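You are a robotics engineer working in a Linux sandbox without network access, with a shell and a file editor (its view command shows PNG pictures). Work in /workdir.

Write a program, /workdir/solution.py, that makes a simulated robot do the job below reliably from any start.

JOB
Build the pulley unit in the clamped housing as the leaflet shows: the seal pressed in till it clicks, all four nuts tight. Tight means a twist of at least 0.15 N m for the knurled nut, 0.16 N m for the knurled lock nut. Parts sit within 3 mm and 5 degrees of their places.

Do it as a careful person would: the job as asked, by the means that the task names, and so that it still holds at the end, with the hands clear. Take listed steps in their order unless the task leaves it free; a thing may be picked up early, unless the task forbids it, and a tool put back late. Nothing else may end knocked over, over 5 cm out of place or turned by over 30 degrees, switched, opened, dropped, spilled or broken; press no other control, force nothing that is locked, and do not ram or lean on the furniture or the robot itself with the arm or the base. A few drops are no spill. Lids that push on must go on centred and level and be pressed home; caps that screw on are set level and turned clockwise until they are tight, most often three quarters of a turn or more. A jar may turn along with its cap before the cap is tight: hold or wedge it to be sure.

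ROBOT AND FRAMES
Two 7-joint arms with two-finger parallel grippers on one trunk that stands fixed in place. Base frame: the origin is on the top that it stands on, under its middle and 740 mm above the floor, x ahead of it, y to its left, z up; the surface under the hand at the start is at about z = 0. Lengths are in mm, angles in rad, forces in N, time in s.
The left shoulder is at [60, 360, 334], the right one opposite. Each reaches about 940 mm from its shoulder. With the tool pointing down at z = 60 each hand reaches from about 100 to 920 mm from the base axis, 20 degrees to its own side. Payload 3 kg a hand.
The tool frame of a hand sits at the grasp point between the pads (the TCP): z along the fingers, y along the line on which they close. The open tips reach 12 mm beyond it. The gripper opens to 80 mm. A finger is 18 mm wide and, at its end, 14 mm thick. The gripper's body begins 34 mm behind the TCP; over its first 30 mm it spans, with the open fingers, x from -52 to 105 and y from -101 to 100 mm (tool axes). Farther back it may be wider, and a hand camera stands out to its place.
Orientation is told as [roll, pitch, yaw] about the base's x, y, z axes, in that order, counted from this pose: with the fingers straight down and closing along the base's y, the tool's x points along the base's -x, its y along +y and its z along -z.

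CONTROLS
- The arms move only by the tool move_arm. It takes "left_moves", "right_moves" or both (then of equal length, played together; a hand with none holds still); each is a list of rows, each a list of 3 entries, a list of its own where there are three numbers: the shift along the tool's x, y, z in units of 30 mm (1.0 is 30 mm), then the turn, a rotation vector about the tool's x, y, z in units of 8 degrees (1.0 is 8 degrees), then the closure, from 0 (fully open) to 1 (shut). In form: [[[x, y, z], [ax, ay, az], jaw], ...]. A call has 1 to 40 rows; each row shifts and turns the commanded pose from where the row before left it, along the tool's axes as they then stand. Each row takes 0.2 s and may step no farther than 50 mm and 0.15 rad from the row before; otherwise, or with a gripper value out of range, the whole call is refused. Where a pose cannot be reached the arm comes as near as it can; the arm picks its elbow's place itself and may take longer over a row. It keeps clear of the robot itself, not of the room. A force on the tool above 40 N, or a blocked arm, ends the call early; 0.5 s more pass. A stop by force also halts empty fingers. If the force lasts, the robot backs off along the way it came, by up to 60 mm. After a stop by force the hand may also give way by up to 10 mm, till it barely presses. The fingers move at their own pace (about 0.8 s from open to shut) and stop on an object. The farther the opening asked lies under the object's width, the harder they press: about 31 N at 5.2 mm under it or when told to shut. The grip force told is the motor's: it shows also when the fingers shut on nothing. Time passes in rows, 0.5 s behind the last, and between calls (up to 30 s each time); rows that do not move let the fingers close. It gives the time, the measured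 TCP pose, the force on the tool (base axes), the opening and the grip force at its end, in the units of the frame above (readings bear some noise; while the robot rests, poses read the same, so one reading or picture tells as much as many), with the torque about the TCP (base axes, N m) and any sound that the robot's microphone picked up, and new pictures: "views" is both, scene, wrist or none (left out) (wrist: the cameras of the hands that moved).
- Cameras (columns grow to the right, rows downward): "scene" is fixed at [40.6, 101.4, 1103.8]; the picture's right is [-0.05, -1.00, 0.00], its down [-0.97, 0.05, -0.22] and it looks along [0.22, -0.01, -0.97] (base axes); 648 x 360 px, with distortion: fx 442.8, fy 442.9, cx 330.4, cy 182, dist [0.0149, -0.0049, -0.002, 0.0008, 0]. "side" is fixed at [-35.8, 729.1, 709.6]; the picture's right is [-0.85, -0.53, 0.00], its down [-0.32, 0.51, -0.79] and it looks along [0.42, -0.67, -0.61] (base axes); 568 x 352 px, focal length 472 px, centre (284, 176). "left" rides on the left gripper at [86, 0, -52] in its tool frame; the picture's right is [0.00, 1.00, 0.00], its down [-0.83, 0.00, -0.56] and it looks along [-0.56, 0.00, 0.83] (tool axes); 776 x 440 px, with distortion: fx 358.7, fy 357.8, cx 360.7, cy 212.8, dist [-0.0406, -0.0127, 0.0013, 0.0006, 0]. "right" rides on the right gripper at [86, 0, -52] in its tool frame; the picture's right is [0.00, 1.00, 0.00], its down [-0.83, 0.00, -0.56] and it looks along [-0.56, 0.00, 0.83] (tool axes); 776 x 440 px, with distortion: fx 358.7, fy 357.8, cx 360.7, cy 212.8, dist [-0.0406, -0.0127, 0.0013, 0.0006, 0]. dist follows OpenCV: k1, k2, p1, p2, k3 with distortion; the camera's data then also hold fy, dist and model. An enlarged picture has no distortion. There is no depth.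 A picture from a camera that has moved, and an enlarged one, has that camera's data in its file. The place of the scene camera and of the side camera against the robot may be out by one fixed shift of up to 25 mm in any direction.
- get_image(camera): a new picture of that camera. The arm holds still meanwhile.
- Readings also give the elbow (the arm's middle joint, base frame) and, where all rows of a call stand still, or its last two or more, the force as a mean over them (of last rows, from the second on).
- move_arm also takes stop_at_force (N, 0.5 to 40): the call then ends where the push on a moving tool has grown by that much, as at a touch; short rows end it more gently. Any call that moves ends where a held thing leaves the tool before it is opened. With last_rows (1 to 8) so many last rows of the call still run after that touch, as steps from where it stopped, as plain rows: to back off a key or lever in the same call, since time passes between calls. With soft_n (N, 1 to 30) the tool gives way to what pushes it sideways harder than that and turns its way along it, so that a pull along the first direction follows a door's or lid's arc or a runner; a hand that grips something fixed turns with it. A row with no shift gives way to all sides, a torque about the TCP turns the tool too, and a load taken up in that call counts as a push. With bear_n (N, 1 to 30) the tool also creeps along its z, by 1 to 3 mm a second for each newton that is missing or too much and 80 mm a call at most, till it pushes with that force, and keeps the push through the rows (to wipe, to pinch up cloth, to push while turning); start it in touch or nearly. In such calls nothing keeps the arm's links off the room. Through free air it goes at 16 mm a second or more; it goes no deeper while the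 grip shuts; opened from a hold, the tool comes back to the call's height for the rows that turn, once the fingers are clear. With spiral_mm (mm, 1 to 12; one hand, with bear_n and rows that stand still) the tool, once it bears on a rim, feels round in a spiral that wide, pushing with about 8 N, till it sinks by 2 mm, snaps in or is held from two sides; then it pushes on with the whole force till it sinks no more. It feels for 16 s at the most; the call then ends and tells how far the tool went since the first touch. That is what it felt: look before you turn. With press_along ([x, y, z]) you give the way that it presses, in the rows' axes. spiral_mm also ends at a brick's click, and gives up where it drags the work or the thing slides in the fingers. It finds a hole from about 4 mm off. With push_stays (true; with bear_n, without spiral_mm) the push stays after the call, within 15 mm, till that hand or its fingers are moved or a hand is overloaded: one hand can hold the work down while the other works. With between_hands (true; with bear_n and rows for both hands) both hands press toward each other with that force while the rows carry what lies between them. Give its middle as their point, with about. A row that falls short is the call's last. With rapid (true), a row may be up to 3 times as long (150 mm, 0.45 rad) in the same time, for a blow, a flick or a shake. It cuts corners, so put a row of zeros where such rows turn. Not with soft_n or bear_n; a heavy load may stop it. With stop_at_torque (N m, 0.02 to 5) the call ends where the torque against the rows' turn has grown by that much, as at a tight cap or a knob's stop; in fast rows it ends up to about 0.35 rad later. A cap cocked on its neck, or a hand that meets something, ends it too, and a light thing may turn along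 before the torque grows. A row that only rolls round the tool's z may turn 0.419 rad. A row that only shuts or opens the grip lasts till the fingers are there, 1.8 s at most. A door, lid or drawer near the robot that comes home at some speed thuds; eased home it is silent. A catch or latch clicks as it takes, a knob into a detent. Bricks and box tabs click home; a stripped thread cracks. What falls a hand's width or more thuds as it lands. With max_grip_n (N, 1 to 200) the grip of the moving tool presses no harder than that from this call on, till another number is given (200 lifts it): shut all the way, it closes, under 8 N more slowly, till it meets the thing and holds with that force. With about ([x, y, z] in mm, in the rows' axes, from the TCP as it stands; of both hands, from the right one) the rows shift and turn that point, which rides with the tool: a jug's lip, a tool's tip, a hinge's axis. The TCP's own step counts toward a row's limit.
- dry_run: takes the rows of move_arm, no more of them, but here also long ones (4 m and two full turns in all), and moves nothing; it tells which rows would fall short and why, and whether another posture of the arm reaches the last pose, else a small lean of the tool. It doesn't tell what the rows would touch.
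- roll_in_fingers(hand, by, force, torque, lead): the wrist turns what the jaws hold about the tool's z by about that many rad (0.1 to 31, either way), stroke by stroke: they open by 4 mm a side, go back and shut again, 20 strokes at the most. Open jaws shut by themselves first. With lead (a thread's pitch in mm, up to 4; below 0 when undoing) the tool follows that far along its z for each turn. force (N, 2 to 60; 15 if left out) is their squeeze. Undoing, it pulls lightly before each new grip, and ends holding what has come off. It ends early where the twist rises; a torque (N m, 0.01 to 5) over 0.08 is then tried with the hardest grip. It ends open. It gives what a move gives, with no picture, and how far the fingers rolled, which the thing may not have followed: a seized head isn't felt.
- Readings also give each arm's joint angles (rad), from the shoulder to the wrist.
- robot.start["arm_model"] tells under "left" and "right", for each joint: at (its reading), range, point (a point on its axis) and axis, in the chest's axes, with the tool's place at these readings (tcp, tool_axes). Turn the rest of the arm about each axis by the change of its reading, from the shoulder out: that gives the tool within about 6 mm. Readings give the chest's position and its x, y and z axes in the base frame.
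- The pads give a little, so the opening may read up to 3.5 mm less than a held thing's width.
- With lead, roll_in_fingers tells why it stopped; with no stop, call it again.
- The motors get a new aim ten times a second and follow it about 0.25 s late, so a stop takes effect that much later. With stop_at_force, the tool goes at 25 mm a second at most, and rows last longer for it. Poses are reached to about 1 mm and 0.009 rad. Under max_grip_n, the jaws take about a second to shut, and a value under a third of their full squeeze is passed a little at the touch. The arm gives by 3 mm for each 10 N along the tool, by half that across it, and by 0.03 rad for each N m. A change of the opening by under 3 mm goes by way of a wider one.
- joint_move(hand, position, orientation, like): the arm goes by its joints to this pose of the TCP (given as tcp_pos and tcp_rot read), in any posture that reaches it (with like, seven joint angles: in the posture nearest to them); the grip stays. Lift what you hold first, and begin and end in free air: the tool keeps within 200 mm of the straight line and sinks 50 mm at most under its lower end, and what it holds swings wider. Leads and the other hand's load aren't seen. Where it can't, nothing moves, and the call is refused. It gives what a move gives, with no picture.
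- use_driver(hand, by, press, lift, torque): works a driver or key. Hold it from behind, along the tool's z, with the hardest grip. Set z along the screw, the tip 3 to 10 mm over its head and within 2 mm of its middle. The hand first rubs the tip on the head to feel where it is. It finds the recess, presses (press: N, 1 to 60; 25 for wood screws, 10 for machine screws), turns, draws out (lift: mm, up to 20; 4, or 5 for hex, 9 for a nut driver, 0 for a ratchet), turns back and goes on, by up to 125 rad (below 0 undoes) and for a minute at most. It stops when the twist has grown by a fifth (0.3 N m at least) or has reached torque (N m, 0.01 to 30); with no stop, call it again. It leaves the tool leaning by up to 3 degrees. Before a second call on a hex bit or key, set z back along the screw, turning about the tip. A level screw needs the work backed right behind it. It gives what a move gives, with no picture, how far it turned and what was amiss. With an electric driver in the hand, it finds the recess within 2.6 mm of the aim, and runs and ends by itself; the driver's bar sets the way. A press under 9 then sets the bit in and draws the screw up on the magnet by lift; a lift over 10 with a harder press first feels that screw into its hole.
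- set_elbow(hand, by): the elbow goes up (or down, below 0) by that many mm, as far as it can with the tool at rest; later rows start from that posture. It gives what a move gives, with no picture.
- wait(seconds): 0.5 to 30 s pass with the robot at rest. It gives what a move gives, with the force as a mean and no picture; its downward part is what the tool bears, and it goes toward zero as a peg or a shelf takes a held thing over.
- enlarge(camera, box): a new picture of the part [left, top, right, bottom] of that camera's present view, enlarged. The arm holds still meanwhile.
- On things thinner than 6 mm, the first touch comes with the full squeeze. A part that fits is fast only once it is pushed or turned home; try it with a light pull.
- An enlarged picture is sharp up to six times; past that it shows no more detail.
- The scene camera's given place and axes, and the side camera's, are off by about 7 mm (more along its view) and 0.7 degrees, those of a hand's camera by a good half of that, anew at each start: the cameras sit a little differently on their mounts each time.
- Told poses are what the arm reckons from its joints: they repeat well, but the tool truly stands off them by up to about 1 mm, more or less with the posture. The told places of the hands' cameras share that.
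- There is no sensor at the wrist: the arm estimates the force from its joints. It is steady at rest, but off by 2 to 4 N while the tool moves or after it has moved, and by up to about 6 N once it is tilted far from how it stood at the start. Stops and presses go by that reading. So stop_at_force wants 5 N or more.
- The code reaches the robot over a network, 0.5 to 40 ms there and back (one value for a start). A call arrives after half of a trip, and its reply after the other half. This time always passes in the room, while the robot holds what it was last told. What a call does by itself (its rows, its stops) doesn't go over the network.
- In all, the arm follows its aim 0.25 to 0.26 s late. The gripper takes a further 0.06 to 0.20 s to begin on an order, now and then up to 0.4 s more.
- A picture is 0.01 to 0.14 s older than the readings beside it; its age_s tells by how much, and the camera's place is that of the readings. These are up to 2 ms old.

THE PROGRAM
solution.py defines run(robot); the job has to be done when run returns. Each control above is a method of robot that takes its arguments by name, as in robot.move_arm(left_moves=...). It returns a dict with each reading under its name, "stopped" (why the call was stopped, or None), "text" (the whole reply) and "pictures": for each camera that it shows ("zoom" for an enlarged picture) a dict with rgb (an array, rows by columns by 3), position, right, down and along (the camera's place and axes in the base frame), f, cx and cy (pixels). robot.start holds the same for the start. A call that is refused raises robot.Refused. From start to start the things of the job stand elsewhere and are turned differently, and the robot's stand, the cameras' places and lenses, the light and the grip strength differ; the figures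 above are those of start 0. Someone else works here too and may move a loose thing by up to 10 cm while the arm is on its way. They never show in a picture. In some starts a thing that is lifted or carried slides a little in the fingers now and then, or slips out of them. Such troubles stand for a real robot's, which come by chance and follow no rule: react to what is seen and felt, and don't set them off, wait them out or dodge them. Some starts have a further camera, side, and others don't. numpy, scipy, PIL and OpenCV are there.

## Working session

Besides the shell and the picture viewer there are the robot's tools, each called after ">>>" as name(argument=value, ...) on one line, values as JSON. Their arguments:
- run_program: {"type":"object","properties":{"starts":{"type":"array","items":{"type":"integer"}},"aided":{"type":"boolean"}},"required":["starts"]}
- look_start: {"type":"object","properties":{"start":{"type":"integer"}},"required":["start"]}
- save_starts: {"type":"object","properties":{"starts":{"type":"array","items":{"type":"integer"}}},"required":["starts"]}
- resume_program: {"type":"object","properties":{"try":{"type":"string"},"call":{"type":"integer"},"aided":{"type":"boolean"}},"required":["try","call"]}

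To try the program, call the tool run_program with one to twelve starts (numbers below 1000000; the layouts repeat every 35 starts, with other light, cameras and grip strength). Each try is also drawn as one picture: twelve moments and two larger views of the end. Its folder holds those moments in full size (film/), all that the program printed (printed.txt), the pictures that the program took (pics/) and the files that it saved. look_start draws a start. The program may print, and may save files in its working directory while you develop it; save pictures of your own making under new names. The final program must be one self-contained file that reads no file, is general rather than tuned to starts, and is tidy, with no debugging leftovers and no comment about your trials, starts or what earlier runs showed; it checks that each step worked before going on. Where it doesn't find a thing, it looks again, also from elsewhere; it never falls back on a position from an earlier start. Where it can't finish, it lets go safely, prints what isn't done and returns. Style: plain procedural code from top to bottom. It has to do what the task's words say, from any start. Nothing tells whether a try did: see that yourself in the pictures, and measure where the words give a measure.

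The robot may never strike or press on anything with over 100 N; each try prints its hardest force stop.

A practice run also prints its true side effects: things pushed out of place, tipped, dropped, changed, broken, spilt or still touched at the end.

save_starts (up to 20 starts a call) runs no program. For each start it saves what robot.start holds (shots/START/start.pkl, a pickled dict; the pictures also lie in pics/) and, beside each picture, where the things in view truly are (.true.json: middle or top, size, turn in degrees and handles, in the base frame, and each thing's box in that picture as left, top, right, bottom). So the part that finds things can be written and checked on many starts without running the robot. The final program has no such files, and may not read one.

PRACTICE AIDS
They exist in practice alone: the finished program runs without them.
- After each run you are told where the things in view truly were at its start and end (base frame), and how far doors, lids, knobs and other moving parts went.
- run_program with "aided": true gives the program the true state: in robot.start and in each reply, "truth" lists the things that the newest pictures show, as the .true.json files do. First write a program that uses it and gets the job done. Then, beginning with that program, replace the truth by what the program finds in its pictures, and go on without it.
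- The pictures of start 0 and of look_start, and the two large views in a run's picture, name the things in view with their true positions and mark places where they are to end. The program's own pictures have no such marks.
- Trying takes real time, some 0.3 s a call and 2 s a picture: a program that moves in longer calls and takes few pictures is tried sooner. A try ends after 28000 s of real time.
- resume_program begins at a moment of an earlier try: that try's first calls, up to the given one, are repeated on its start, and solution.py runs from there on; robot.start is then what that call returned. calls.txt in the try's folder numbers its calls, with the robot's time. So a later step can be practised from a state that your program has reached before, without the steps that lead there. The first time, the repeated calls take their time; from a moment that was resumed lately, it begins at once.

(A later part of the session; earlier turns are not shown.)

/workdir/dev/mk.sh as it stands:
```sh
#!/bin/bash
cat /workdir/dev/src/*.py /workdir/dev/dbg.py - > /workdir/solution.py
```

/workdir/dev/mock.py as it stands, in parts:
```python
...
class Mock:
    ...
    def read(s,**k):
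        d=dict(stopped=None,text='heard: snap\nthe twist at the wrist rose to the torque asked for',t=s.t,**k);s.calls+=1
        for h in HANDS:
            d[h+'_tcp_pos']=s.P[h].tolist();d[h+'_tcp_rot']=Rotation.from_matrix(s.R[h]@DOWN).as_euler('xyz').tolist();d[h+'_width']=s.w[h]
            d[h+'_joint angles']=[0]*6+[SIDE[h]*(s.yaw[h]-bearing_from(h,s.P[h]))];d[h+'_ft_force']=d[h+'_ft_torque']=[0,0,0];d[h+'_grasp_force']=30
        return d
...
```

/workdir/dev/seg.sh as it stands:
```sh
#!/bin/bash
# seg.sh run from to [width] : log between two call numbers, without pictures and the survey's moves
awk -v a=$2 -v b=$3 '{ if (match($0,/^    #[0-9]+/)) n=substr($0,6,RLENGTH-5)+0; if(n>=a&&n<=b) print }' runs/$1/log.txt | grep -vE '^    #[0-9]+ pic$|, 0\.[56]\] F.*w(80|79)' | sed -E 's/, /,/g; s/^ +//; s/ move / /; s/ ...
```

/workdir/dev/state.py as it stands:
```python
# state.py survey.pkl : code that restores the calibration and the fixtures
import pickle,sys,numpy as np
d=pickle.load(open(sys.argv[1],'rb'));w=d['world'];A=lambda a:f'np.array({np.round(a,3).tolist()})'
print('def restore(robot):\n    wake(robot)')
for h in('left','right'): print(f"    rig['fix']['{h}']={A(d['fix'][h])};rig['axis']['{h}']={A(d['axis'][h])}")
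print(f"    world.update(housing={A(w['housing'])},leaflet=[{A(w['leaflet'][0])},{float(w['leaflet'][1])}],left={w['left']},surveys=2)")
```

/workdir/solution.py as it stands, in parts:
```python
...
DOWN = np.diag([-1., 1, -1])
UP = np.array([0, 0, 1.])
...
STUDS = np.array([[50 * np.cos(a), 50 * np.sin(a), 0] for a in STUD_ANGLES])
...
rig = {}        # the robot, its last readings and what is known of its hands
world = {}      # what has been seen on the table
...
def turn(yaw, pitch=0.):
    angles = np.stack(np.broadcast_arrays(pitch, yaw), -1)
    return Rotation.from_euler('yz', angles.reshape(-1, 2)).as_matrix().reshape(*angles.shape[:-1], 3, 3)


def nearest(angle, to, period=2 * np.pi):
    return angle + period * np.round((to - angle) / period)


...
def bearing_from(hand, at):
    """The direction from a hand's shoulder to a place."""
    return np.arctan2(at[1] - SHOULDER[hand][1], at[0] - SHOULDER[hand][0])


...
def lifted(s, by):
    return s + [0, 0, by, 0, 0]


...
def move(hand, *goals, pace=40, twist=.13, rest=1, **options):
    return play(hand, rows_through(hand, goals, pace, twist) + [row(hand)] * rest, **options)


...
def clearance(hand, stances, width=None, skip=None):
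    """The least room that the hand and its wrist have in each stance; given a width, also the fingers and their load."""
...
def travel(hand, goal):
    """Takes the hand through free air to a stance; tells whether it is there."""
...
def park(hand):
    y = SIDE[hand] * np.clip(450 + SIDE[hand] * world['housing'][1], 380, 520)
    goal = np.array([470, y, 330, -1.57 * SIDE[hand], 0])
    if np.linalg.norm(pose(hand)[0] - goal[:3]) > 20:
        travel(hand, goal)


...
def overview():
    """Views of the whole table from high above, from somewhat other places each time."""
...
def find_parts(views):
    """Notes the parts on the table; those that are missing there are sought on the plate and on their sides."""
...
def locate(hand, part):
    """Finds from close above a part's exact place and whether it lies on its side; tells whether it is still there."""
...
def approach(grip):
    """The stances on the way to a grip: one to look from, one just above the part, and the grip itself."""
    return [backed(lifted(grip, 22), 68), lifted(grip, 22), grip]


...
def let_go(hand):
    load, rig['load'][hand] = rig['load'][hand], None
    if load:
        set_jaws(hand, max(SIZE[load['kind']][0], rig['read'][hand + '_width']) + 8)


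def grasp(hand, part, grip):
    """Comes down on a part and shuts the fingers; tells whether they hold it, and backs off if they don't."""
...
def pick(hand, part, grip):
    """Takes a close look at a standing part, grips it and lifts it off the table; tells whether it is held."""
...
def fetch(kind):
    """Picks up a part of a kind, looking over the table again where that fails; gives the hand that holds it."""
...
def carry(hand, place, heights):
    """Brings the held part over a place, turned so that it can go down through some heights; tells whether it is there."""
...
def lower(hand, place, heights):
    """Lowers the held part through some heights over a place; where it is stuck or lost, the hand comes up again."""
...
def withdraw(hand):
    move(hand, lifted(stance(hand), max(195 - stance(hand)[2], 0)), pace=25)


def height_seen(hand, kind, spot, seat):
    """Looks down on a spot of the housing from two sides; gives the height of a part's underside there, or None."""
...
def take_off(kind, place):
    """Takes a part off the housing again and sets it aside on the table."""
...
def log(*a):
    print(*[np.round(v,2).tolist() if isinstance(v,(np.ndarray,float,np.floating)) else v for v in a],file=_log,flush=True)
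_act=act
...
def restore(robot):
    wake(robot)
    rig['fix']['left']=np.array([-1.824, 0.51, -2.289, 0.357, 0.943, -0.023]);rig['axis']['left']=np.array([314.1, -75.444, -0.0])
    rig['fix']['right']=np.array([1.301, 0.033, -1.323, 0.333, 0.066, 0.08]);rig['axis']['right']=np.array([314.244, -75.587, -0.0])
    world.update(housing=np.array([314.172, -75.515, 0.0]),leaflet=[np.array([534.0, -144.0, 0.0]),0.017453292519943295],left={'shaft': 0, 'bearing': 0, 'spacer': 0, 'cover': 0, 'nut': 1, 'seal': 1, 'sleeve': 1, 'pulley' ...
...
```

View /workdir/tmp/m2.jpg

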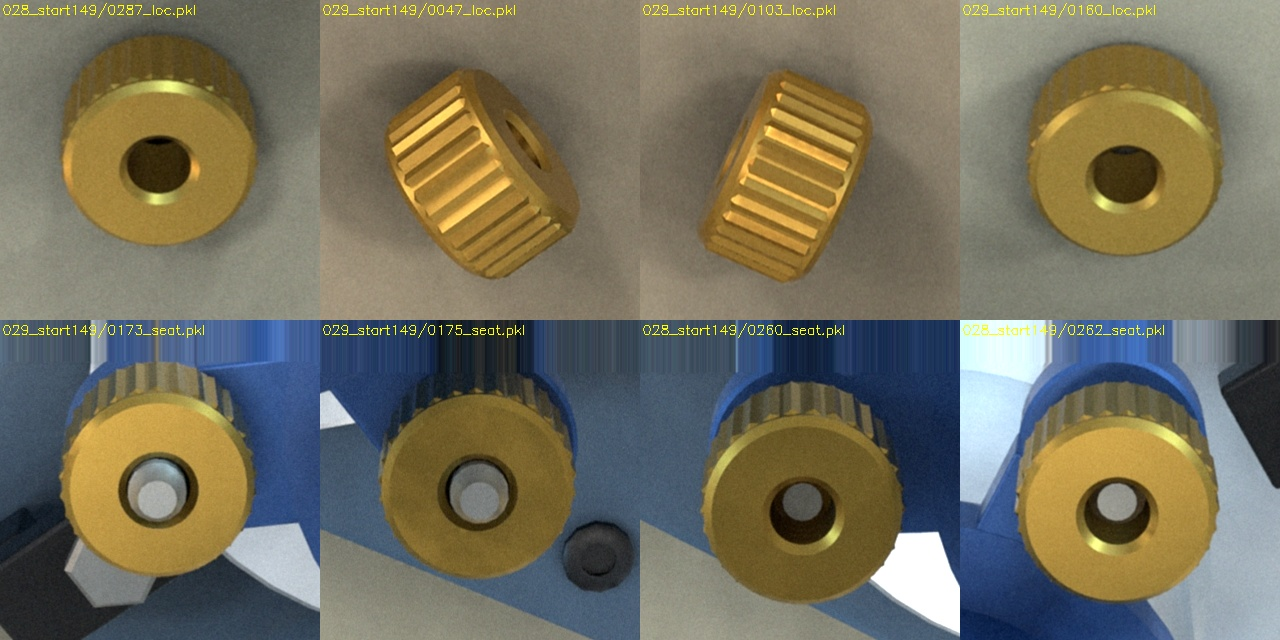

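```bash
cd /workdir; (python dev/state.py runs/028_start149/survey3.pkl; cat <<'E'
def tru(cam):
    for t in _act('get_image',camera=cam).get('truth',[]):
        if 'knurled nut'==t.get('name'): log('TRUTH',{k:v for k,v in t.items() if 'box' not in k})
def put(stud):
    hand=fetch('nut');place=rig['axis'][hand]+stud;H=(175,116,101.5)
    log('EXP put',carry(hand,place,H) and lower(hand,place,H));let_go(hand);withdraw(hand)
    z=height_seen(hand,'nut',stud,101.5);tru(hand);log('EXP height',z);return place+z*UP
def tip(part,yaw=None):
    hand='right';park('left');ahead=bearing_from(hand,part['at']);yaw=ahead
    s=np.r_[part['at']+17.5*UP,yaw,-.42];log('clear',clearance(hand,s[None]),pick(hand,part,s))
    axes=(turn(0,.88)@DOWN).T;rig['load'][hand].update(at=axes@(-25*UP),axes=axes)
    end=np.r_[s[:2],16,yaw,.88];move(hand,lifted(s,40),lifted(end,30),pace=10);move(hand,end,pace=3,stop_at_force=8);let_go(hand);move(hand,*approach(end)[1::-1],pace=20)
    log('EXP tipped',locate(hand,part),part);tru(hand)
    if part['lying']:
        s=np.r_[part['at']+17*UP,nearest(part['yaw'],yaw,np.pi),-.3];travel(hand,approach(s)[0]);grasp(hand,part,s)
        end=np.r_[s[:2],15,s[3],.82];move(hand,lifted(s,40),lifted(end,30),pace=10);move(hand,end,pace=3,stop_at_force=8);let_go(hand);move(hand,*approach(end)[1::-1],pace=20)
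        log('EXP tipped',locate(hand,part),part);tru(hand)
def run(robot):
    restore(robot);tru('left');find_parts(overview());world['parts']=[p for p in world['parts'] if p['kind']!='nut']
    stud=STUDS[2];take_off('nut',rig['axis']['left']+stud+95*UP);find_parts(overview())
    place=put(stud)
    take_off('nut',place);find_parts(overview())
    tip([p for p in world['parts'] if p['kind']=='nut'][0]);find_parts(overview())
    put(stud)
E
) | dev/mk.sh; python -m py_compile solution.py
```

```text
(no output)
```

>>> resume_program(try="029_start149", call=495, aided=true)

```text
start 149: the program crashed; ended at 1038 s after 53 calls; force stops 1, the hardest at 40 N; side effects: none; picture: runs/030_start149/film.png
truly, at the start (base frame, mm): shaft middle [472.0, 312.0, 73.0], turned -150.0 degrees; ball bearing middle [143.0, -30.0, 8.0], turned -151.0 degrees; ball bearing middle [286.0, 200.0, 8.0], turned 102.0 degrees; brass spacer middle [331.0, 50.0, 8.0], turned -101.0 degrees; blue cover middle [310.0, -455.0, 12.0], turned 163.0 degrees; black sleeve middle [458.0, -433.0, 18.0], turned 168.0 degrees; belt pulley middle [278.0, 373.0, 10.0], turned -69.0 degrees; knurled nut middle [272.0, -228.0, 6.0], turned -60.0 degrees; knurled nut middle [466.0, -7.0, 6.0], turned 12.0 degrees; knurled nut middle [341.0, -227.0, 6.0], turned -88.0 degrees; shaft seal middle [410.0, -195.0, 5.0], turned 8.0 degrees; knurled lock nut middle [426.0, -348.0, 7.0], turned -134.0 degrees; leaflet middle [632.0, -145.0, 133.0], turned -89.0 degrees; shaft holder middle [420.0, 99.0, 8.0], turned -90.0 degrees
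truly, at the end (base frame, mm): shaft middle [315.0, -76.0, 85.0], turned 89.0 degrees; ball bearing middle [315.0, -76.0, 75.0], turned 91.0 degrees; blue cover middle [328.0, -76.0, 95.0], turned -89.0 degrees; black sleeve middle [458.0, -433.0, 18.0], turned 168.0 degrees; belt pulley middle [278.0, 373.0, 10.0], turned -69.0 degrees; knurled nut middle [341.0, -324.0, 6.0], turned 166.0 degrees; knurled nut middle [290.0, -33.0, 101.0], turned 179.0 degrees; knurled nut middle [365.0, -76.0, 101.0], turned -137.0 degrees; shaft seal middle [410.0, -195.0, 5.0], turned 8.0 degrees; knurled lock nut middle [426.0, -348.0, 7.0], turned -134.0 degrees; shaft holder middle [420.0, 99.0, 8.0], turned -90.0 degrees; leaflet middle [632.0, -145.0, 133.0], turned -89.0 degrees
Traceback (most recent call last):
  File "solution.py", line 1019, in run
    stud=STUDS[2];take_off('nut',rig['axis']['left']+stud+95*UP);find_parts(overview())
                  ~~~~~~~~^^^^^^^^^^^^^^^^^^^^^^^^^^^^^^^^^^^^^^
  File "solution.py", line 827, in take_off
    raise Trouble(f'the {kind} cannot be gripped to take it off again')
<run_path>.Trouble: the nut cannot be gripped to take it off again
```

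```bash
cd /workdir; dev/seg.sh 030_start149 0 215 420 | grep -v "^part" | head -30
```

```text
TRUTH {'name': 'knurled nut','centre': [341,-324,6],'size': [20,20,12],'yaw': 166,'tilt': 0,'foot_top_z': [0,12]}
TRUTH {'name': 'knurled nut','centre': [290,-33,101],'size': [20,20,12],'yaw': 179,'tilt': 0,'foot_top_z': [95,107]}
TRUTH {'name': 'knurled nut','centre': [365,-76,101],'size': [20,20,12],'yaw': -137,'tilt': 0,'foot_top_z': [95,107]}
#45 1020 l [470.6,379.8,329.9,-1.57,0] F[-1.3,1.2,0.4] T-0.19 w80.1/0.2 hardest press of base,trunk or arm so far: 92 N
grasp nut right [289.1,-118.75,110,3.91,0] 6.02 [4.37] 4 0
#46 1028 r [288.2,-120.1,199.2,3.91,0] F[0,1,-0.6] T0.18 w80.1/0 hardest press of base,trunk or arm so far: 92 N
#47 1032 r [289.5,-118.8,132.3,3.91,-0] F[0,1.9,1.8] T0.1 w32.6/0 hardest press of base,trunk or arm so far: 92 N
#48 1033 r [289.4,-118.8,109.6,3.91,-0] F[-0.6,1.6,0.6] T0.2 w32.6/0 hardest press of base,trunk or arm so far: 92 N
#49 1034 r [289.4,-119.5,109.6,3.91,-0] F[0.9,-0.4,0] T0.25 w5.5/21.9 hardest press of base,trunk or arm so far: 92 N
#50 1036 r [288.9,-118.7,109.7,3.91,-0] F[-0.5,1.6,-0.5] T0.44 w28.4/0 hardest press of base,trunk or arm so far: 92 N
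#51 1038 r [288.4,-118.2,200.4,3.91,-0] F[0.7,0.7,-0.8] T0.11 w28.4/0.2 hardest press of base,trunk or arm so far: 92 N
```

View /workdir/runs/030_start149/film.png

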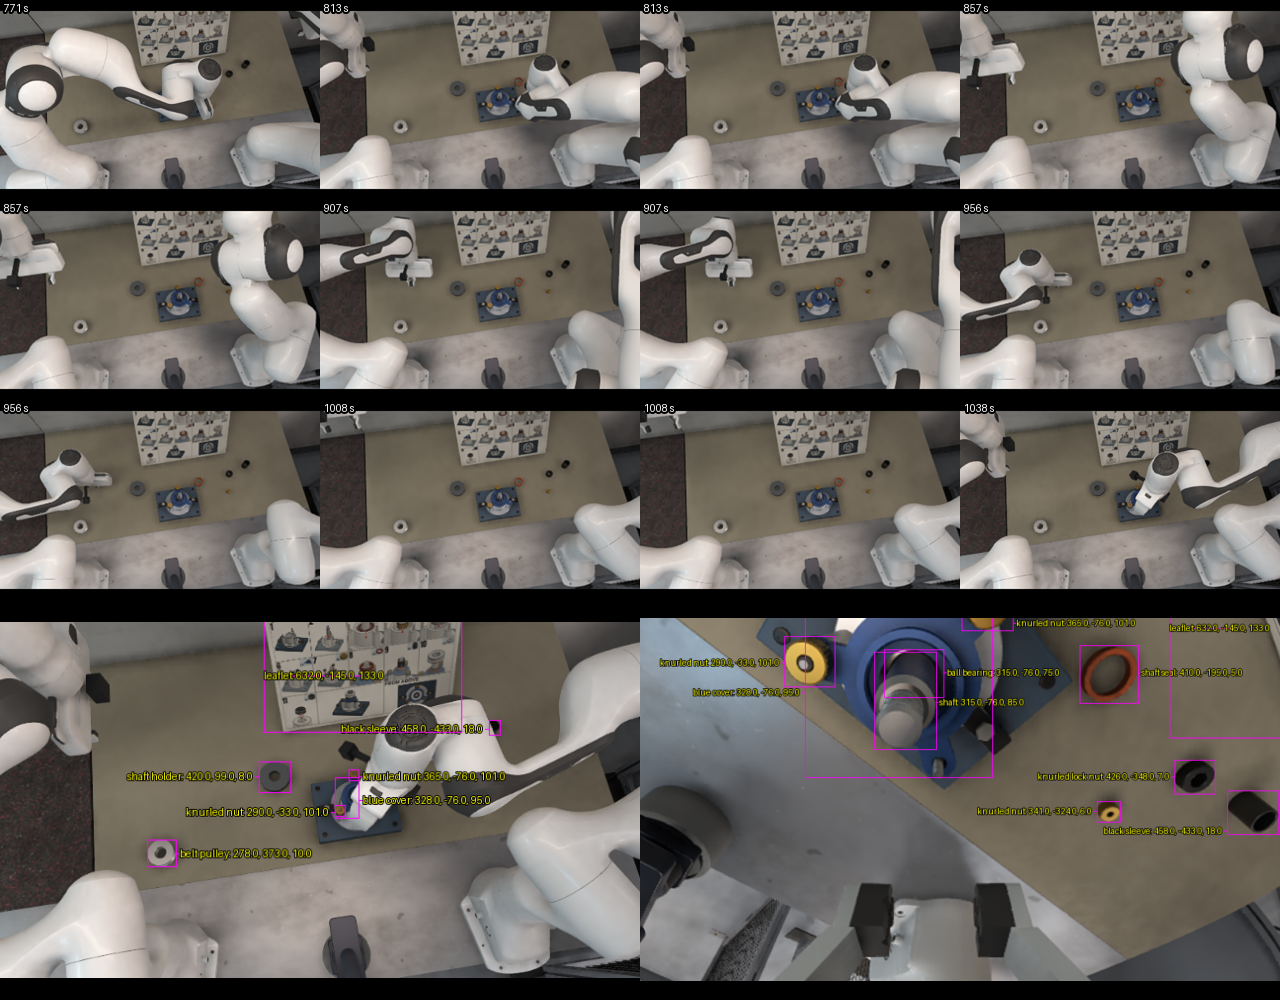

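```bash
cd /workdir; python - <<'E'
s=open('solution.py').read()
i=s.rindex('def run(robot):')
s=s[:i]+'''def run(robot):
    restore(robot);tru('left');find_parts(overview());stud=STUDS[2]
    for k in range(3):
        place=put(stud)
        take_off('nut',place);find_parts(overview());tru('left');tru('right')
        if k<2:
            tip([p for p in world['parts'] if p['kind']=='nut'][0]);find_parts(overview())
'''
open('solution.py','w').write(s)
E
python -m py_compile solution.py
```

```text
(no output)
```

>>> resume_program(try="028_start149", call=314, aided=true)

```text
start 149: the program crashed; ended at 978 s after 182 calls; force stops 0; side effects: none; picture: runs/031_start149/film.png
truly, at the start (base frame, mm): shaft middle [472.0, 312.0, 73.0], turned -150.0 degrees; ball bearing middle [143.0, -30.0, 8.0], turned -151.0 degrees; ball bearing middle [286.0, 200.0, 8.0], turned 102.0 degrees; brass spacer middle [331.0, 50.0, 8.0], turned -101.0 degrees; blue cover middle [310.0, -455.0, 12.0], turned 163.0 degrees; black sleeve middle [458.0, -433.0, 18.0], turned 168.0 degrees; belt pulley middle [278.0, 373.0, 10.0], turned -69.0 degrees; knurled nut middle [272.0, -228.0, 6.0], turned -60.0 degrees; knurled nut middle [466.0, -7.0, 6.0], turned 12.0 degrees; knurled nut middle [341.0, -227.0, 6.0], turned -88.0 degrees; shaft seal middle [410.0, -195.0, 5.0], turned 8.0 degrees; knurled lock nut middle [426.0, -348.0, 7.0], turned -134.0 degrees; leaflet middle [632.0, -145.0, 133.0], turned -89.0 degrees; shaft holder middle [420.0, 99.0, 8.0], turned -90.0 degrees
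truly, at the end (base frame, mm): shaft middle [315.0, -76.0, 85.0], turned 89.0 degrees; blue cover middle [328.0, -76.0, 95.0], turned -89.0 degrees; black sleeve middle [458.0, -433.0, 18.0], turned 168.0 degrees; belt pulley middle [278.0, 373.0, 10.0], turned -69.0 degrees; knurled nut middle [380.0, -280.0, 6.0], turned -152.0 degrees; knurled nut middle [290.0, -33.0, 101.0], turned 179.0 degrees; knurled nut middle [365.0, -76.0, 101.0], turned -137.0 degrees; shaft seal middle [410.0, -195.0, 5.0], turned 8.0 degrees; knurled lock nut middle [426.0, -348.0, 7.0], turned -134.0 degrees; leaflet middle [632.0, -145.0, 133.0], turned -89.0 degrees; shaft holder middle [420.0, 99.0, 8.0], turned -90.0 degrees
Traceback (most recent call last):
  File "solution.py", line 1023, in run
    tip([p for p in world['parts'] if p['kind']=='nut'][0]);find_parts(overview())
    ~~~^^^^^^^^^^^^^^^^^^^^^^^^^^^^^^^^^^^^^^^^^^^^^^^^^^^^
  File "solution.py", line 1010, in tip
    axes=(turn(0,.88)@DOWN).T;rig['load'][hand].update(at=axes@(-25*UP),axes=axes)
                              ^^^^^^^^^^^^^^^^^^^^^^^^
AttributeError: 'NoneType' object has no attribute 'update'
```

```bash
cd /workdir; dev/seg.sh 031_start149 0 215 200 | grep -v "^part" | grep -v "290,-33\|365,-76" | cut -c1-170
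```

```text
TRUTH {'name': 'knurled nut','centre': [283,-230,9],'size': [20,20,12],'yaw': 68,'tilt': 90,'foot_top_z': [-4,22]}
#45 809 l [469.9,380.4,330.8,-1.57,-0] F[-0.4,1.6,1.3] T-0.22 w80.1/0
grasp nut right [281.25,-230.75,16.21,0.53,0.15] -0.75 [17.51] 4 0
#46 814 r [289.9,-226.3,104.9,0.53,0.15] F[0.2,2.7,1.2] T0.03 w80.1/0
locate nut 0.85 [283.27,-231.9,-0.06,261.32] 0.45 [2.02,-1.15,-0.06] LYING
locate nut 0.93 [282.53,-228.23,-0.02,276.53] 0.64 [-0.74,3.67,-0.02] LYING
grasp nut right [282.53,-228.23,16.71,2.77,-0.22] 50.28 [-0.63] 4 0
#50 821 r [296.6,-233.7,105.5,2.77,-0.23] F[-0.4,2.4,1.9] T0.22 w80.1/0
#51 825 r [282.4,-227.7,38.7,2.76,-0.23] F[0,1.6,1.7] T0.32 w44/0.2
#52 826 r [282.8,-228.4,16.4,2.77,-0.22] F[0.7,1.3,1] T0.32 w44/0
#53 828 r [282.7,-228.5,16.4,2.77,-0.22] F[0.9,1,1.3] T0.25 w18/22
#54 830 r [282.2,-228.1,56.8,2.76,-0.22] F[0.7,1.2,-0.7] T0.03 w18/22.2
set aside [380,-280,23.71,0.24,0.82]
#55 835 r [379.4,-279.7,53.6,0.24,0.82] F[0,2.4,2.3] T0.11 w18/22
#56 838 r [380.3,-280.1,15.2,0.24,0.82] F[-1.7,1.4,2.7] T0.32 w18/22.3
#57 840 r [380.3,-280.1,15.2,0.24,0.82] F[-1.2,1.6,2.2] T0.16 w27.9/0
#58 842 r [428.5,-268,91.8,0.25,0.82] F[-1.3,1.2,0.8] T0.08 w27.9/0
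#61 851 l [530.1,130.2,398.9,0,0.59] F[-3.2,3.2,-1.4] T0.21 w80.1/0
#81 860 r [529.7,-129.8,398.5,-0,0.59] F[-0.6,0.1,1.8] T0.16 w80.1/0
#101 878 l [470.4,379.9,330.5,-1.58,0] F[-2.5,1.3,-1.2] T-0.05 w80.1/0.2
grasp nut right [378.75,-278.75,15,0.25,0] -8 [24.62] 4 0
#102 882 r [377.5,-278.3,105.9,0.25,0] F[0,1.9,1.6] T0.27 w80.1/0.1
locate nut 0.86 [377.48,-280.29,-0.31,0] 0.9 [-1.27,-1.54,-0.31] 
#104 885 r [378,-279.9,37.1,0.25,0] F[0.3,1.2,0.4] T0.3 w32.6/0.1
#105 887 r [377.4,-279.7,14.9,0.25,-0] F[-1.3,0.7,1.9] T0.32 w32.6/0
#106 888 r [377.4,-279.7,14.8,0.25,-0] F[-1.5,0.9,1.7] T0.31 w18/21.8
#107 890 r [377.4,-280.6,36.8,0.25,0] F[0.6,1.5,-1.8] T0.1 w18/21.8
carry [289.31,-118.87,116.3,0.31,-0] [8.4]
#108 894 r [288.9,-118.6,190.5,0.31,-0] F[1.1,1.2,-0.6] T0 w18/22.4
level -1 0.88
#110 895 r [289.5,-118.5,189.8,0.31,-0.01] F[0.5,1.9,0.1] T0.06 w18/22.2
#111 898 r [289.6,-118.7,130.7,0.31,0] F[-0.6,1.3,1.4] T0.16 w18/21.7
#112 899 r [289.6,-119.3,116.4,0.31,-0] F[0.3,0.3,1.5] T0.28 w18/21.8
EXP put True
#113 900 r [289.6,-119.3,116.4,0.31,-0] F[0,2,1.8] T0.21 w28.2/0.1
#114 902 r [288.9,-119.6,194.8,0.31,-0.01] F[0,1.7,-1] T-0.06 w28.2/0
#115 903 r [318.3,-109.1,200.2,0.31,0] F[0.7,1.3,0.2] T0.24 w80.1/0.1
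#117 908 r [266.8,-99,200.1,2.41,0] F[0.7,1.1,-0.8] T0.25 w80.1/0.1
height nut 101.5
level 100.5 0.89
TRUTH {'name': 'knurled nut','centre': [290,-119,107],'size': [20,20,12],'yaw': -140,'tilt': 0,'foot_top_z': [101,113]}
EXP height 100.5
grasp nut right [289.24,-118.89,116.14,0.51,-0.08] 3.35 [4.49] 4 0
#119 917 r [284.9,-121.2,205.2,0.51,-0.07] F[0.1,1.7,0.2] T0.26 w80.1/0.1
#120 920 r [288.6,-118.6,138.7,0.51,-0.07] F[0,1.9,0.8] T0.13 w33/0.1
#121 922 r [290.1,-118.8,116.2,0.51,-0.07] F[-1.4,1.1,1.5] T0.25 w33/0
#122 923 r [290.3,-119.1,116.1,0.51,-0.07] F[-0.4,-0.7,1.1] T0.19 w18.9/22.2
#123 927 r [288.6,-119.1,190.8,0.51,-0.07] F[0.3,1.5,-2.1] T0.09 w18.7/21.7
set aside [380.79,-279.8,15.6,0.24,-0.07]
#124 930 r [381.5,-280.6,46,0.24,-0.08] F[0.5,1.3,0.7] T0.27 w18.7/22.1
#125 933 r [380.4,-279.6,16.6,0.24,-0.08] F[-0.6,1.3,1] T0.24 w18.7/21.4 STOP12: force
#126 934 r [380.4,-279.6,16.6,0.25,-0.08] F[0.2,1.4,0.5] T0.38 w27.7/0
#127 936 r [375.3,-280.8,105.8,0.24,-0.07] F[1,1.6,-1.7] T0.15 w27.7/0.1
TRUTH {'name': 'knurled nut','centre': [380,-280,6],'size': [20,20,12],'yaw': -152,'tilt': 0,'foot_top_z': [0,12]}
TRUTH {'name': 'knurled nut','centre': [380,-280,6],'size': [20,20,12],'yaw': -152,'tilt': 0,'foot_top_z': [0,12]}
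#170 971 l [469.9,379.9,330.2,-1.57,-0] F[-1.3,0.2,0] T0.04 w80.1/0.1
#171 975 r [389.1,-279.7,100.9,0.25,-0.42] F[2.1,0.8,-0.5] T0.18 w79.9/0 right hand out of reach,approached as far as the arm can: row 12 (row 12: joint 4,6 at its end (1
#172 976 r [387.2,-279.6,102.2,0.24,-0.42] F[1.6,1.2,-1.2] T0.03 w79.9/0.1 right hand out of reach,approached as far as the arm can: row 3 (row 3: joint 4,6 at its end (1
#173 978 r [387.4,-278.1,102.5,0.25,-0.42] F[2.1,2.9,0] T0.08 w79.9/0 right hand out of reach,approached as far as the arm can: row 3 (row 3: joint 4,6 at its end (1 is a
clear [17.93] False
```

```bash
cd /workdir; python - <<'E'
s=open('solution.py').read()
i=s.rindex('def run(robot):')
s=s[:i]+'''_gs=grip_stances
def grip_stances(hand,part):
    s,sh=_gs(hand,part)
    if part['lying']:
        k=np.cos(s[:,3]-2.77)<0;s,sh=s[k],sh[k]
    return s,sh
def run(robot):
    restore(robot);tru('left');find_parts(overview());stud=STUDS[2]
    for k in range(2):
        place=put(stud)
        take_off('nut',place);find_parts(overview());tru('left');tru('right')
'''
open('solution.py','w').write(s)
E
python -m py_compile solution.py
```

```text
(no output)
```

>>> resume_program(try="028_start149", call=314, aided=true)

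```text
start 149: the program crashed; ended at 1152 s after 434 calls; force stops 0; side effects: none; picture: runs/032_start149/film.png
truly, at the start (base frame, mm): shaft middle [472.0, 312.0, 73.0], turned -150.0 degrees; ball bearing middle [143.0, -30.0, 8.0], turned -151.0 degrees; ball bearing middle [286.0, 200.0, 8.0], turned 102.0 degrees; brass spacer middle [331.0, 50.0, 8.0], turned -101.0 degrees; blue cover middle [310.0, -455.0, 12.0], turned 163.0 degrees; black sleeve middle [458.0, -433.0, 18.0], turned 168.0 degrees; belt pulley middle [278.0, 373.0, 10.0], turned -69.0 degrees; knurled nut middle [272.0, -228.0, 6.0], turned -60.0 degrees; knurled nut middle [466.0, -7.0, 6.0], turned 12.0 degrees; knurled nut middle [341.0, -227.0, 6.0], turned -88.0 degrees; shaft seal middle [410.0, -195.0, 5.0], turned 8.0 degrees; knurled lock nut middle [426.0, -348.0, 7.0], turned -134.0 degrees; leaflet middle [632.0, -145.0, 133.0], turned -89.0 degrees; shaft holder middle [420.0, 99.0, 8.0], turned -90.0 degrees
truly, at the end (base frame, mm): shaft middle [315.0, -76.0, 85.0], turned 89.0 degrees; ball bearing middle [315.0, -76.0, 75.0], turned 91.0 degrees; blue cover middle [328.0, -76.0, 95.0], turned -89.0 degrees; black sleeve middle [458.0, -433.0, 18.0], turned 168.0 degrees; belt pulley middle [278.0, 373.0, 10.0], turned -69.0 degrees; knurled nut middle [283.0, -230.0, 9.0], turned 68.0 degrees; knurled nut middle [290.0, -33.0, 101.0], turned 179.0 degrees; knurled nut middle [365.0, -76.0, 101.0], turned -137.0 degrees; shaft seal middle [410.0, -195.0, 5.0], turned 8.0 degrees; knurled lock nut middle [426.0, -348.0, 7.0], turned -134.0 degrees; leaflet middle [632.0, -145.0, 133.0], turned -89.0 degrees
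Traceback (most recent call last):
  File "solution.py", line 1026, in run
    place=put(stud)
  File "solution.py", line 1004, in put
    hand=fetch('nut');place=rig['axis'][hand]+stud;H=(175,116,101.5)
  File "solution.py", line 742, in fetch
    raise Trouble(f'the {kind} cannot be found or picked up')
<run_path>.Trouble: the nut cannot be found or picked up
```

```bash
cd /workdir; dev/seg.sh 032_start149 0 400 200 | grep -v "^part" | grep -v "290,-33\|365,-76" | grep -E "^(TRUTH|EXP|grasp|locate|set|level)|STOP|reach" | cut -c1-170
```

```text
TRUTH {'name': 'knurled nut','centre': [283,-230,9],'size': [20,20,12],'yaw': 68,'tilt': 90,'foot_top_z': [-4,22]}
grasp nut right [281.25,-230.75,16.21,0.53,0.15] -0.75 [17.51] 4 0
locate nut 0.83 [283.53,-232.52,-0.04,278.18] 0.55 [2.28,-1.77,-0.04] LYING
locate nut 0.93 [282.62,-228.13,-0.02,276.66] 0.5 [-0.92,4.39,-0.02] LYING
grasp nut left [282.62,-228.13,16.21,-0.37,-0.15] 84.71 [-2.29] 4 0
#52 828 l [282.1,-228.3,49.6,-0.38,-0.15] F[-0.6,-0.2,-0.1] T-0.18 w44/0 STOP14: force
grasp nut right [281.25,-230.75,16.21,0.53,0.15] -0.75 [17.51] 4 1
locate nut 0.83 [283.52,-231.34,-0,272.14] 0.45 [2.27,-0.59,-0] LYING
locate nut 0.9 [282.59,-228.43,0,276.81] 0.73 [-0.93,2.9,0] LYING
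grasp nut right [281.25,-230.75,16.21,0.53,0.15] -0.75 [17.51] 4 1
locate nut 0.83 [283.06,-232.71,-0.02,276.87] 0.59 [1.81,-1.96,-0.02] LYING
locate nut 0.93 [282.67,-228.19,-0.01,276.75] 0.68 [-0.39,4.52,-0.01] LYING
grasp nut right [281.25,-230.75,16.21,0.53,0.15] -0.75 [17.51] 4 1
locate nut 0.83 [283.21,-231.8,-0.03,261.46] 0.45 [1.96,-1.05,-0.03] LYING
locate nut 0.91 [282.13,-230.93,0.02,276.74] 0.45 [-1.08,0.87,0.02] LYING
grasp nut right [281.25,-230.75,16.21,0.53,0.15] -0.75 [17.51] 4 1
locate nut 0.84 [283.27,-232.76,0.01,277.86] 0.55 [2.02,-2.01,0.01] LYING
locate nut 0.92 [282.49,-228,0.01,276.76] 0.77 [-0.78,4.76,0.01] LYING
grasp nut right [281.25,-232.25,16.21,0.52,0.15] -1.52 [19.03] 4 1
locate nut 0.83 [283.13,-232.66,0.05,276.58] 0.45 [1.88,-0.41,0.05] LYING
locate nut 0.93 [282.58,-228.27,-0,276.81] 0.64 [-0.54,4.39,-0] LYING
grasp nut right [281.25,-230.75,16.21,0.53,0.15] -0.75 [17.51] 4 1
locate nut 0.83 [283.83,-228.9,-0,272.2] 0.45 [2.58,1.85,-0] LYING
locate nut 0.94 [281.69,-230.62,0.04,276.64] 0.64 [-2.14,-1.72,0.04] LYING
grasp nut right [281.25,-230.75,16.21,0.53,0.15] -0.75 [17.51] 4 1
locate nut 0.83 [283.28,-232.73,0.03,277.73] 0.64 [2.03,-1.98,0.03] LYING
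locate nut 0.93 [281.82,-231.18,-0.03,276.59] 0.82 [-1.46,1.55,-0.03] LYING
```

```bash
cd /workdir; python - <<'E'
s=open('solution.py').read()
i=s.rindex('_gs=grip_stances')
s=s[:i]+'''_gs=grip_stances
def grip_stances(hand,part):
    s,sh=_gs(hand,part)
    if part['lying']:
        k=np.cos(s[:,3]-.1)>0;s,sh=s[k],sh[k]
    return s,sh
def run(robot):
    restore(robot);tru('left');find_parts(overview());stud=STUDS[2]
    part={'kind':'nut','at':np.array([282.6,-228.3,0]),'yaw':2.77,'lying':True};g=np.r_[part['at']+16.7*UP,2.77,-.22]
    park('left');travel('right',approach(g)[0]);grasp('right',part,g);move('right',lifted(g,40),pace=10)
    e=np.array([450,-270,16.7,3.24,-.22]);travel('right',lifted(e,30));move('right',e,pace=3);let_go('right');move('right',*approach(e)[1::-1],pace=20)
    tru('right');find_parts(overview())
    for k in range(2):
        place=put(stud)
        take_off('nut',place);find_parts(overview());tru('left');tru('right')
'''
open('solution.py','w').write(s)
E
python -m py_compile solution.py
```

```text
(no output)
```

>>> resume_program(try="028_start149", call=314, aided=true)

```text
start 149: the program ran to its end; ended at 1137 s after 307 calls; force stops 0; side effects: none; picture: runs/033_start149/film.png
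truly, at the start (base frame, mm): shaft middle [472.0, 312.0, 73.0], turned -150.0 degrees; ball bearing middle [143.0, -30.0, 8.0], turned -151.0 degrees; ball bearing middle [286.0, 200.0, 8.0], turned 102.0 degrees; brass spacer middle [331.0, 50.0, 8.0], turned -101.0 degrees; blue cover middle [310.0, -455.0, 12.0], turned 163.0 degrees; black sleeve middle [458.0, -433.0, 18.0], turned 168.0 degrees; belt pulley middle [278.0, 373.0, 10.0], turned -69.0 degrees; knurled nut middle [272.0, -228.0, 6.0], turned -60.0 degrees; knurled nut middle [466.0, -7.0, 6.0], turned 12.0 degrees; knurled nut middle [341.0, -227.0, 6.0], turned -88.0 degrees; shaft seal middle [410.0, -195.0, 5.0], turned 8.0 degrees; knurled lock nut middle [426.0, -348.0, 7.0], turned -134.0 degrees; leaflet middle [632.0, -145.0, 133.0], turned -89.0 degrees; shaft holder middle [420.0, 99.0, 8.0], turned -90.0 degrees
truly, at the end (base frame, mm):
```

```bash
cd /workdir; dev/seg.sh 033_start149 0 400 200 | grep -v "^part" | grep -v "290,-33\|365,-76" | grep -E "^(TRUTH|EXP|grasp|locate|set|level)|STOP|reach" | cut -c1-170
```

```text
TRUTH {'name': 'knurled nut','centre': [283,-230,9],'size': [20,20,12],'yaw': 68,'tilt': 90,'foot_top_z': [-4,22]}
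TRUTH {'name': 'knurled nut','centre': [452,-269,9],'size': [20,20,12],'yaw': 95,'tilt': 90,'foot_top_z': [-4,22]}
grasp nut right [449.25,-268.25,15,0.23,0] -8 [30.92] 4 0
locate nut 0.68 [455.95,-269.44,0.02,10.48] 0.45 [6.7,-1.19,0.02] LYING
locate nut 0.94 [451.02,-267.41,-0.05,9.91] 0.73 [-4.93,2.03,-0.05] LYING
grasp nut right [451.02,-267.41,16.21,0.1,-0.15] -1.66 [28.1] 4 0
set aside [380,-280,23.21,0.24,0.82]
grasp nut right [380.25,-278.75,15,0.25,0] -8 [25.76] 4 0
locate nut 0.84 [378.72,-278.84,-0.35,0] 0.94 [-1.53,-0.09,-0.35] 
level -1 0.86
#164 958 r [289.3,-118.7,121.5,0.3,0] F[-0.5,-0.4,0.4] T0.07 w18/21.9 STOP4: force
#165 964 r [289.4,-120.4,109.2,0.31,-0] F[-0.6,2.3,-0.6] T0.12 w18/21.8 went: [0.4,-1.5,-0.1] STOP2: it sank and bears again,or is held from two sides
EXP put True
level 93.5 0.96
TRUTH {'name': 'knurled nut','centre': [290,-120,101],'size': [20,20,12],'yaw': 175,'tilt': 180,'foot_top_z': [95,107]}
EXP height 93.5
grasp nut right [289.24,-118.89,108.5,3.91,0] 6.93 [3.88] 4 0
set aside [380.11,-279.97,14.6,0.24,0]
#178 1004 r [380.6,-279.9,13.1,0.24,0] F[1.8,0.7,0] T0.16 w18.7/22 STOP13: force
TRUTH {'name': 'knurled nut','centre': [381,-280,6],'size': [20,20,12],'yaw': -45,'tilt': 180,'foot_top_z': [0,12]}
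TRUTH {'name': 'knurled nut','centre': [381,-280,6],'size': [20,20,12],'yaw': -45,'tilt': 180,'foot_top_z': [0,12]}
grasp nut right [380.25,-280.25,15,0.24,0] -8 [26.8] 4 0
locate nut 0.84 [379.95,-279.34,-0.17,0] 0.88 [-0.3,0.91,-0.17] 
level -1 0.91
EXP put True
level 94.5 0.96
TRUTH {'name': 'knurled nut','centre': [290,-119,101],'size': [20,20,12],'yaw': -50,'tilt': 180,'foot_top_z': [95,107]}
EXP height 94.5
grasp nut right [289.24,-118.89,109.5,3.91,0] 6.11 [4.19] 4 0
set aside [379.83,-280.04,14.8,0.24,-0.01]
#247 1104 r [380,-280.1,14.7,0.25,-0.01] F[0.1,1.3,0.5] T0.22 w18/21.9 STOP12: force
```

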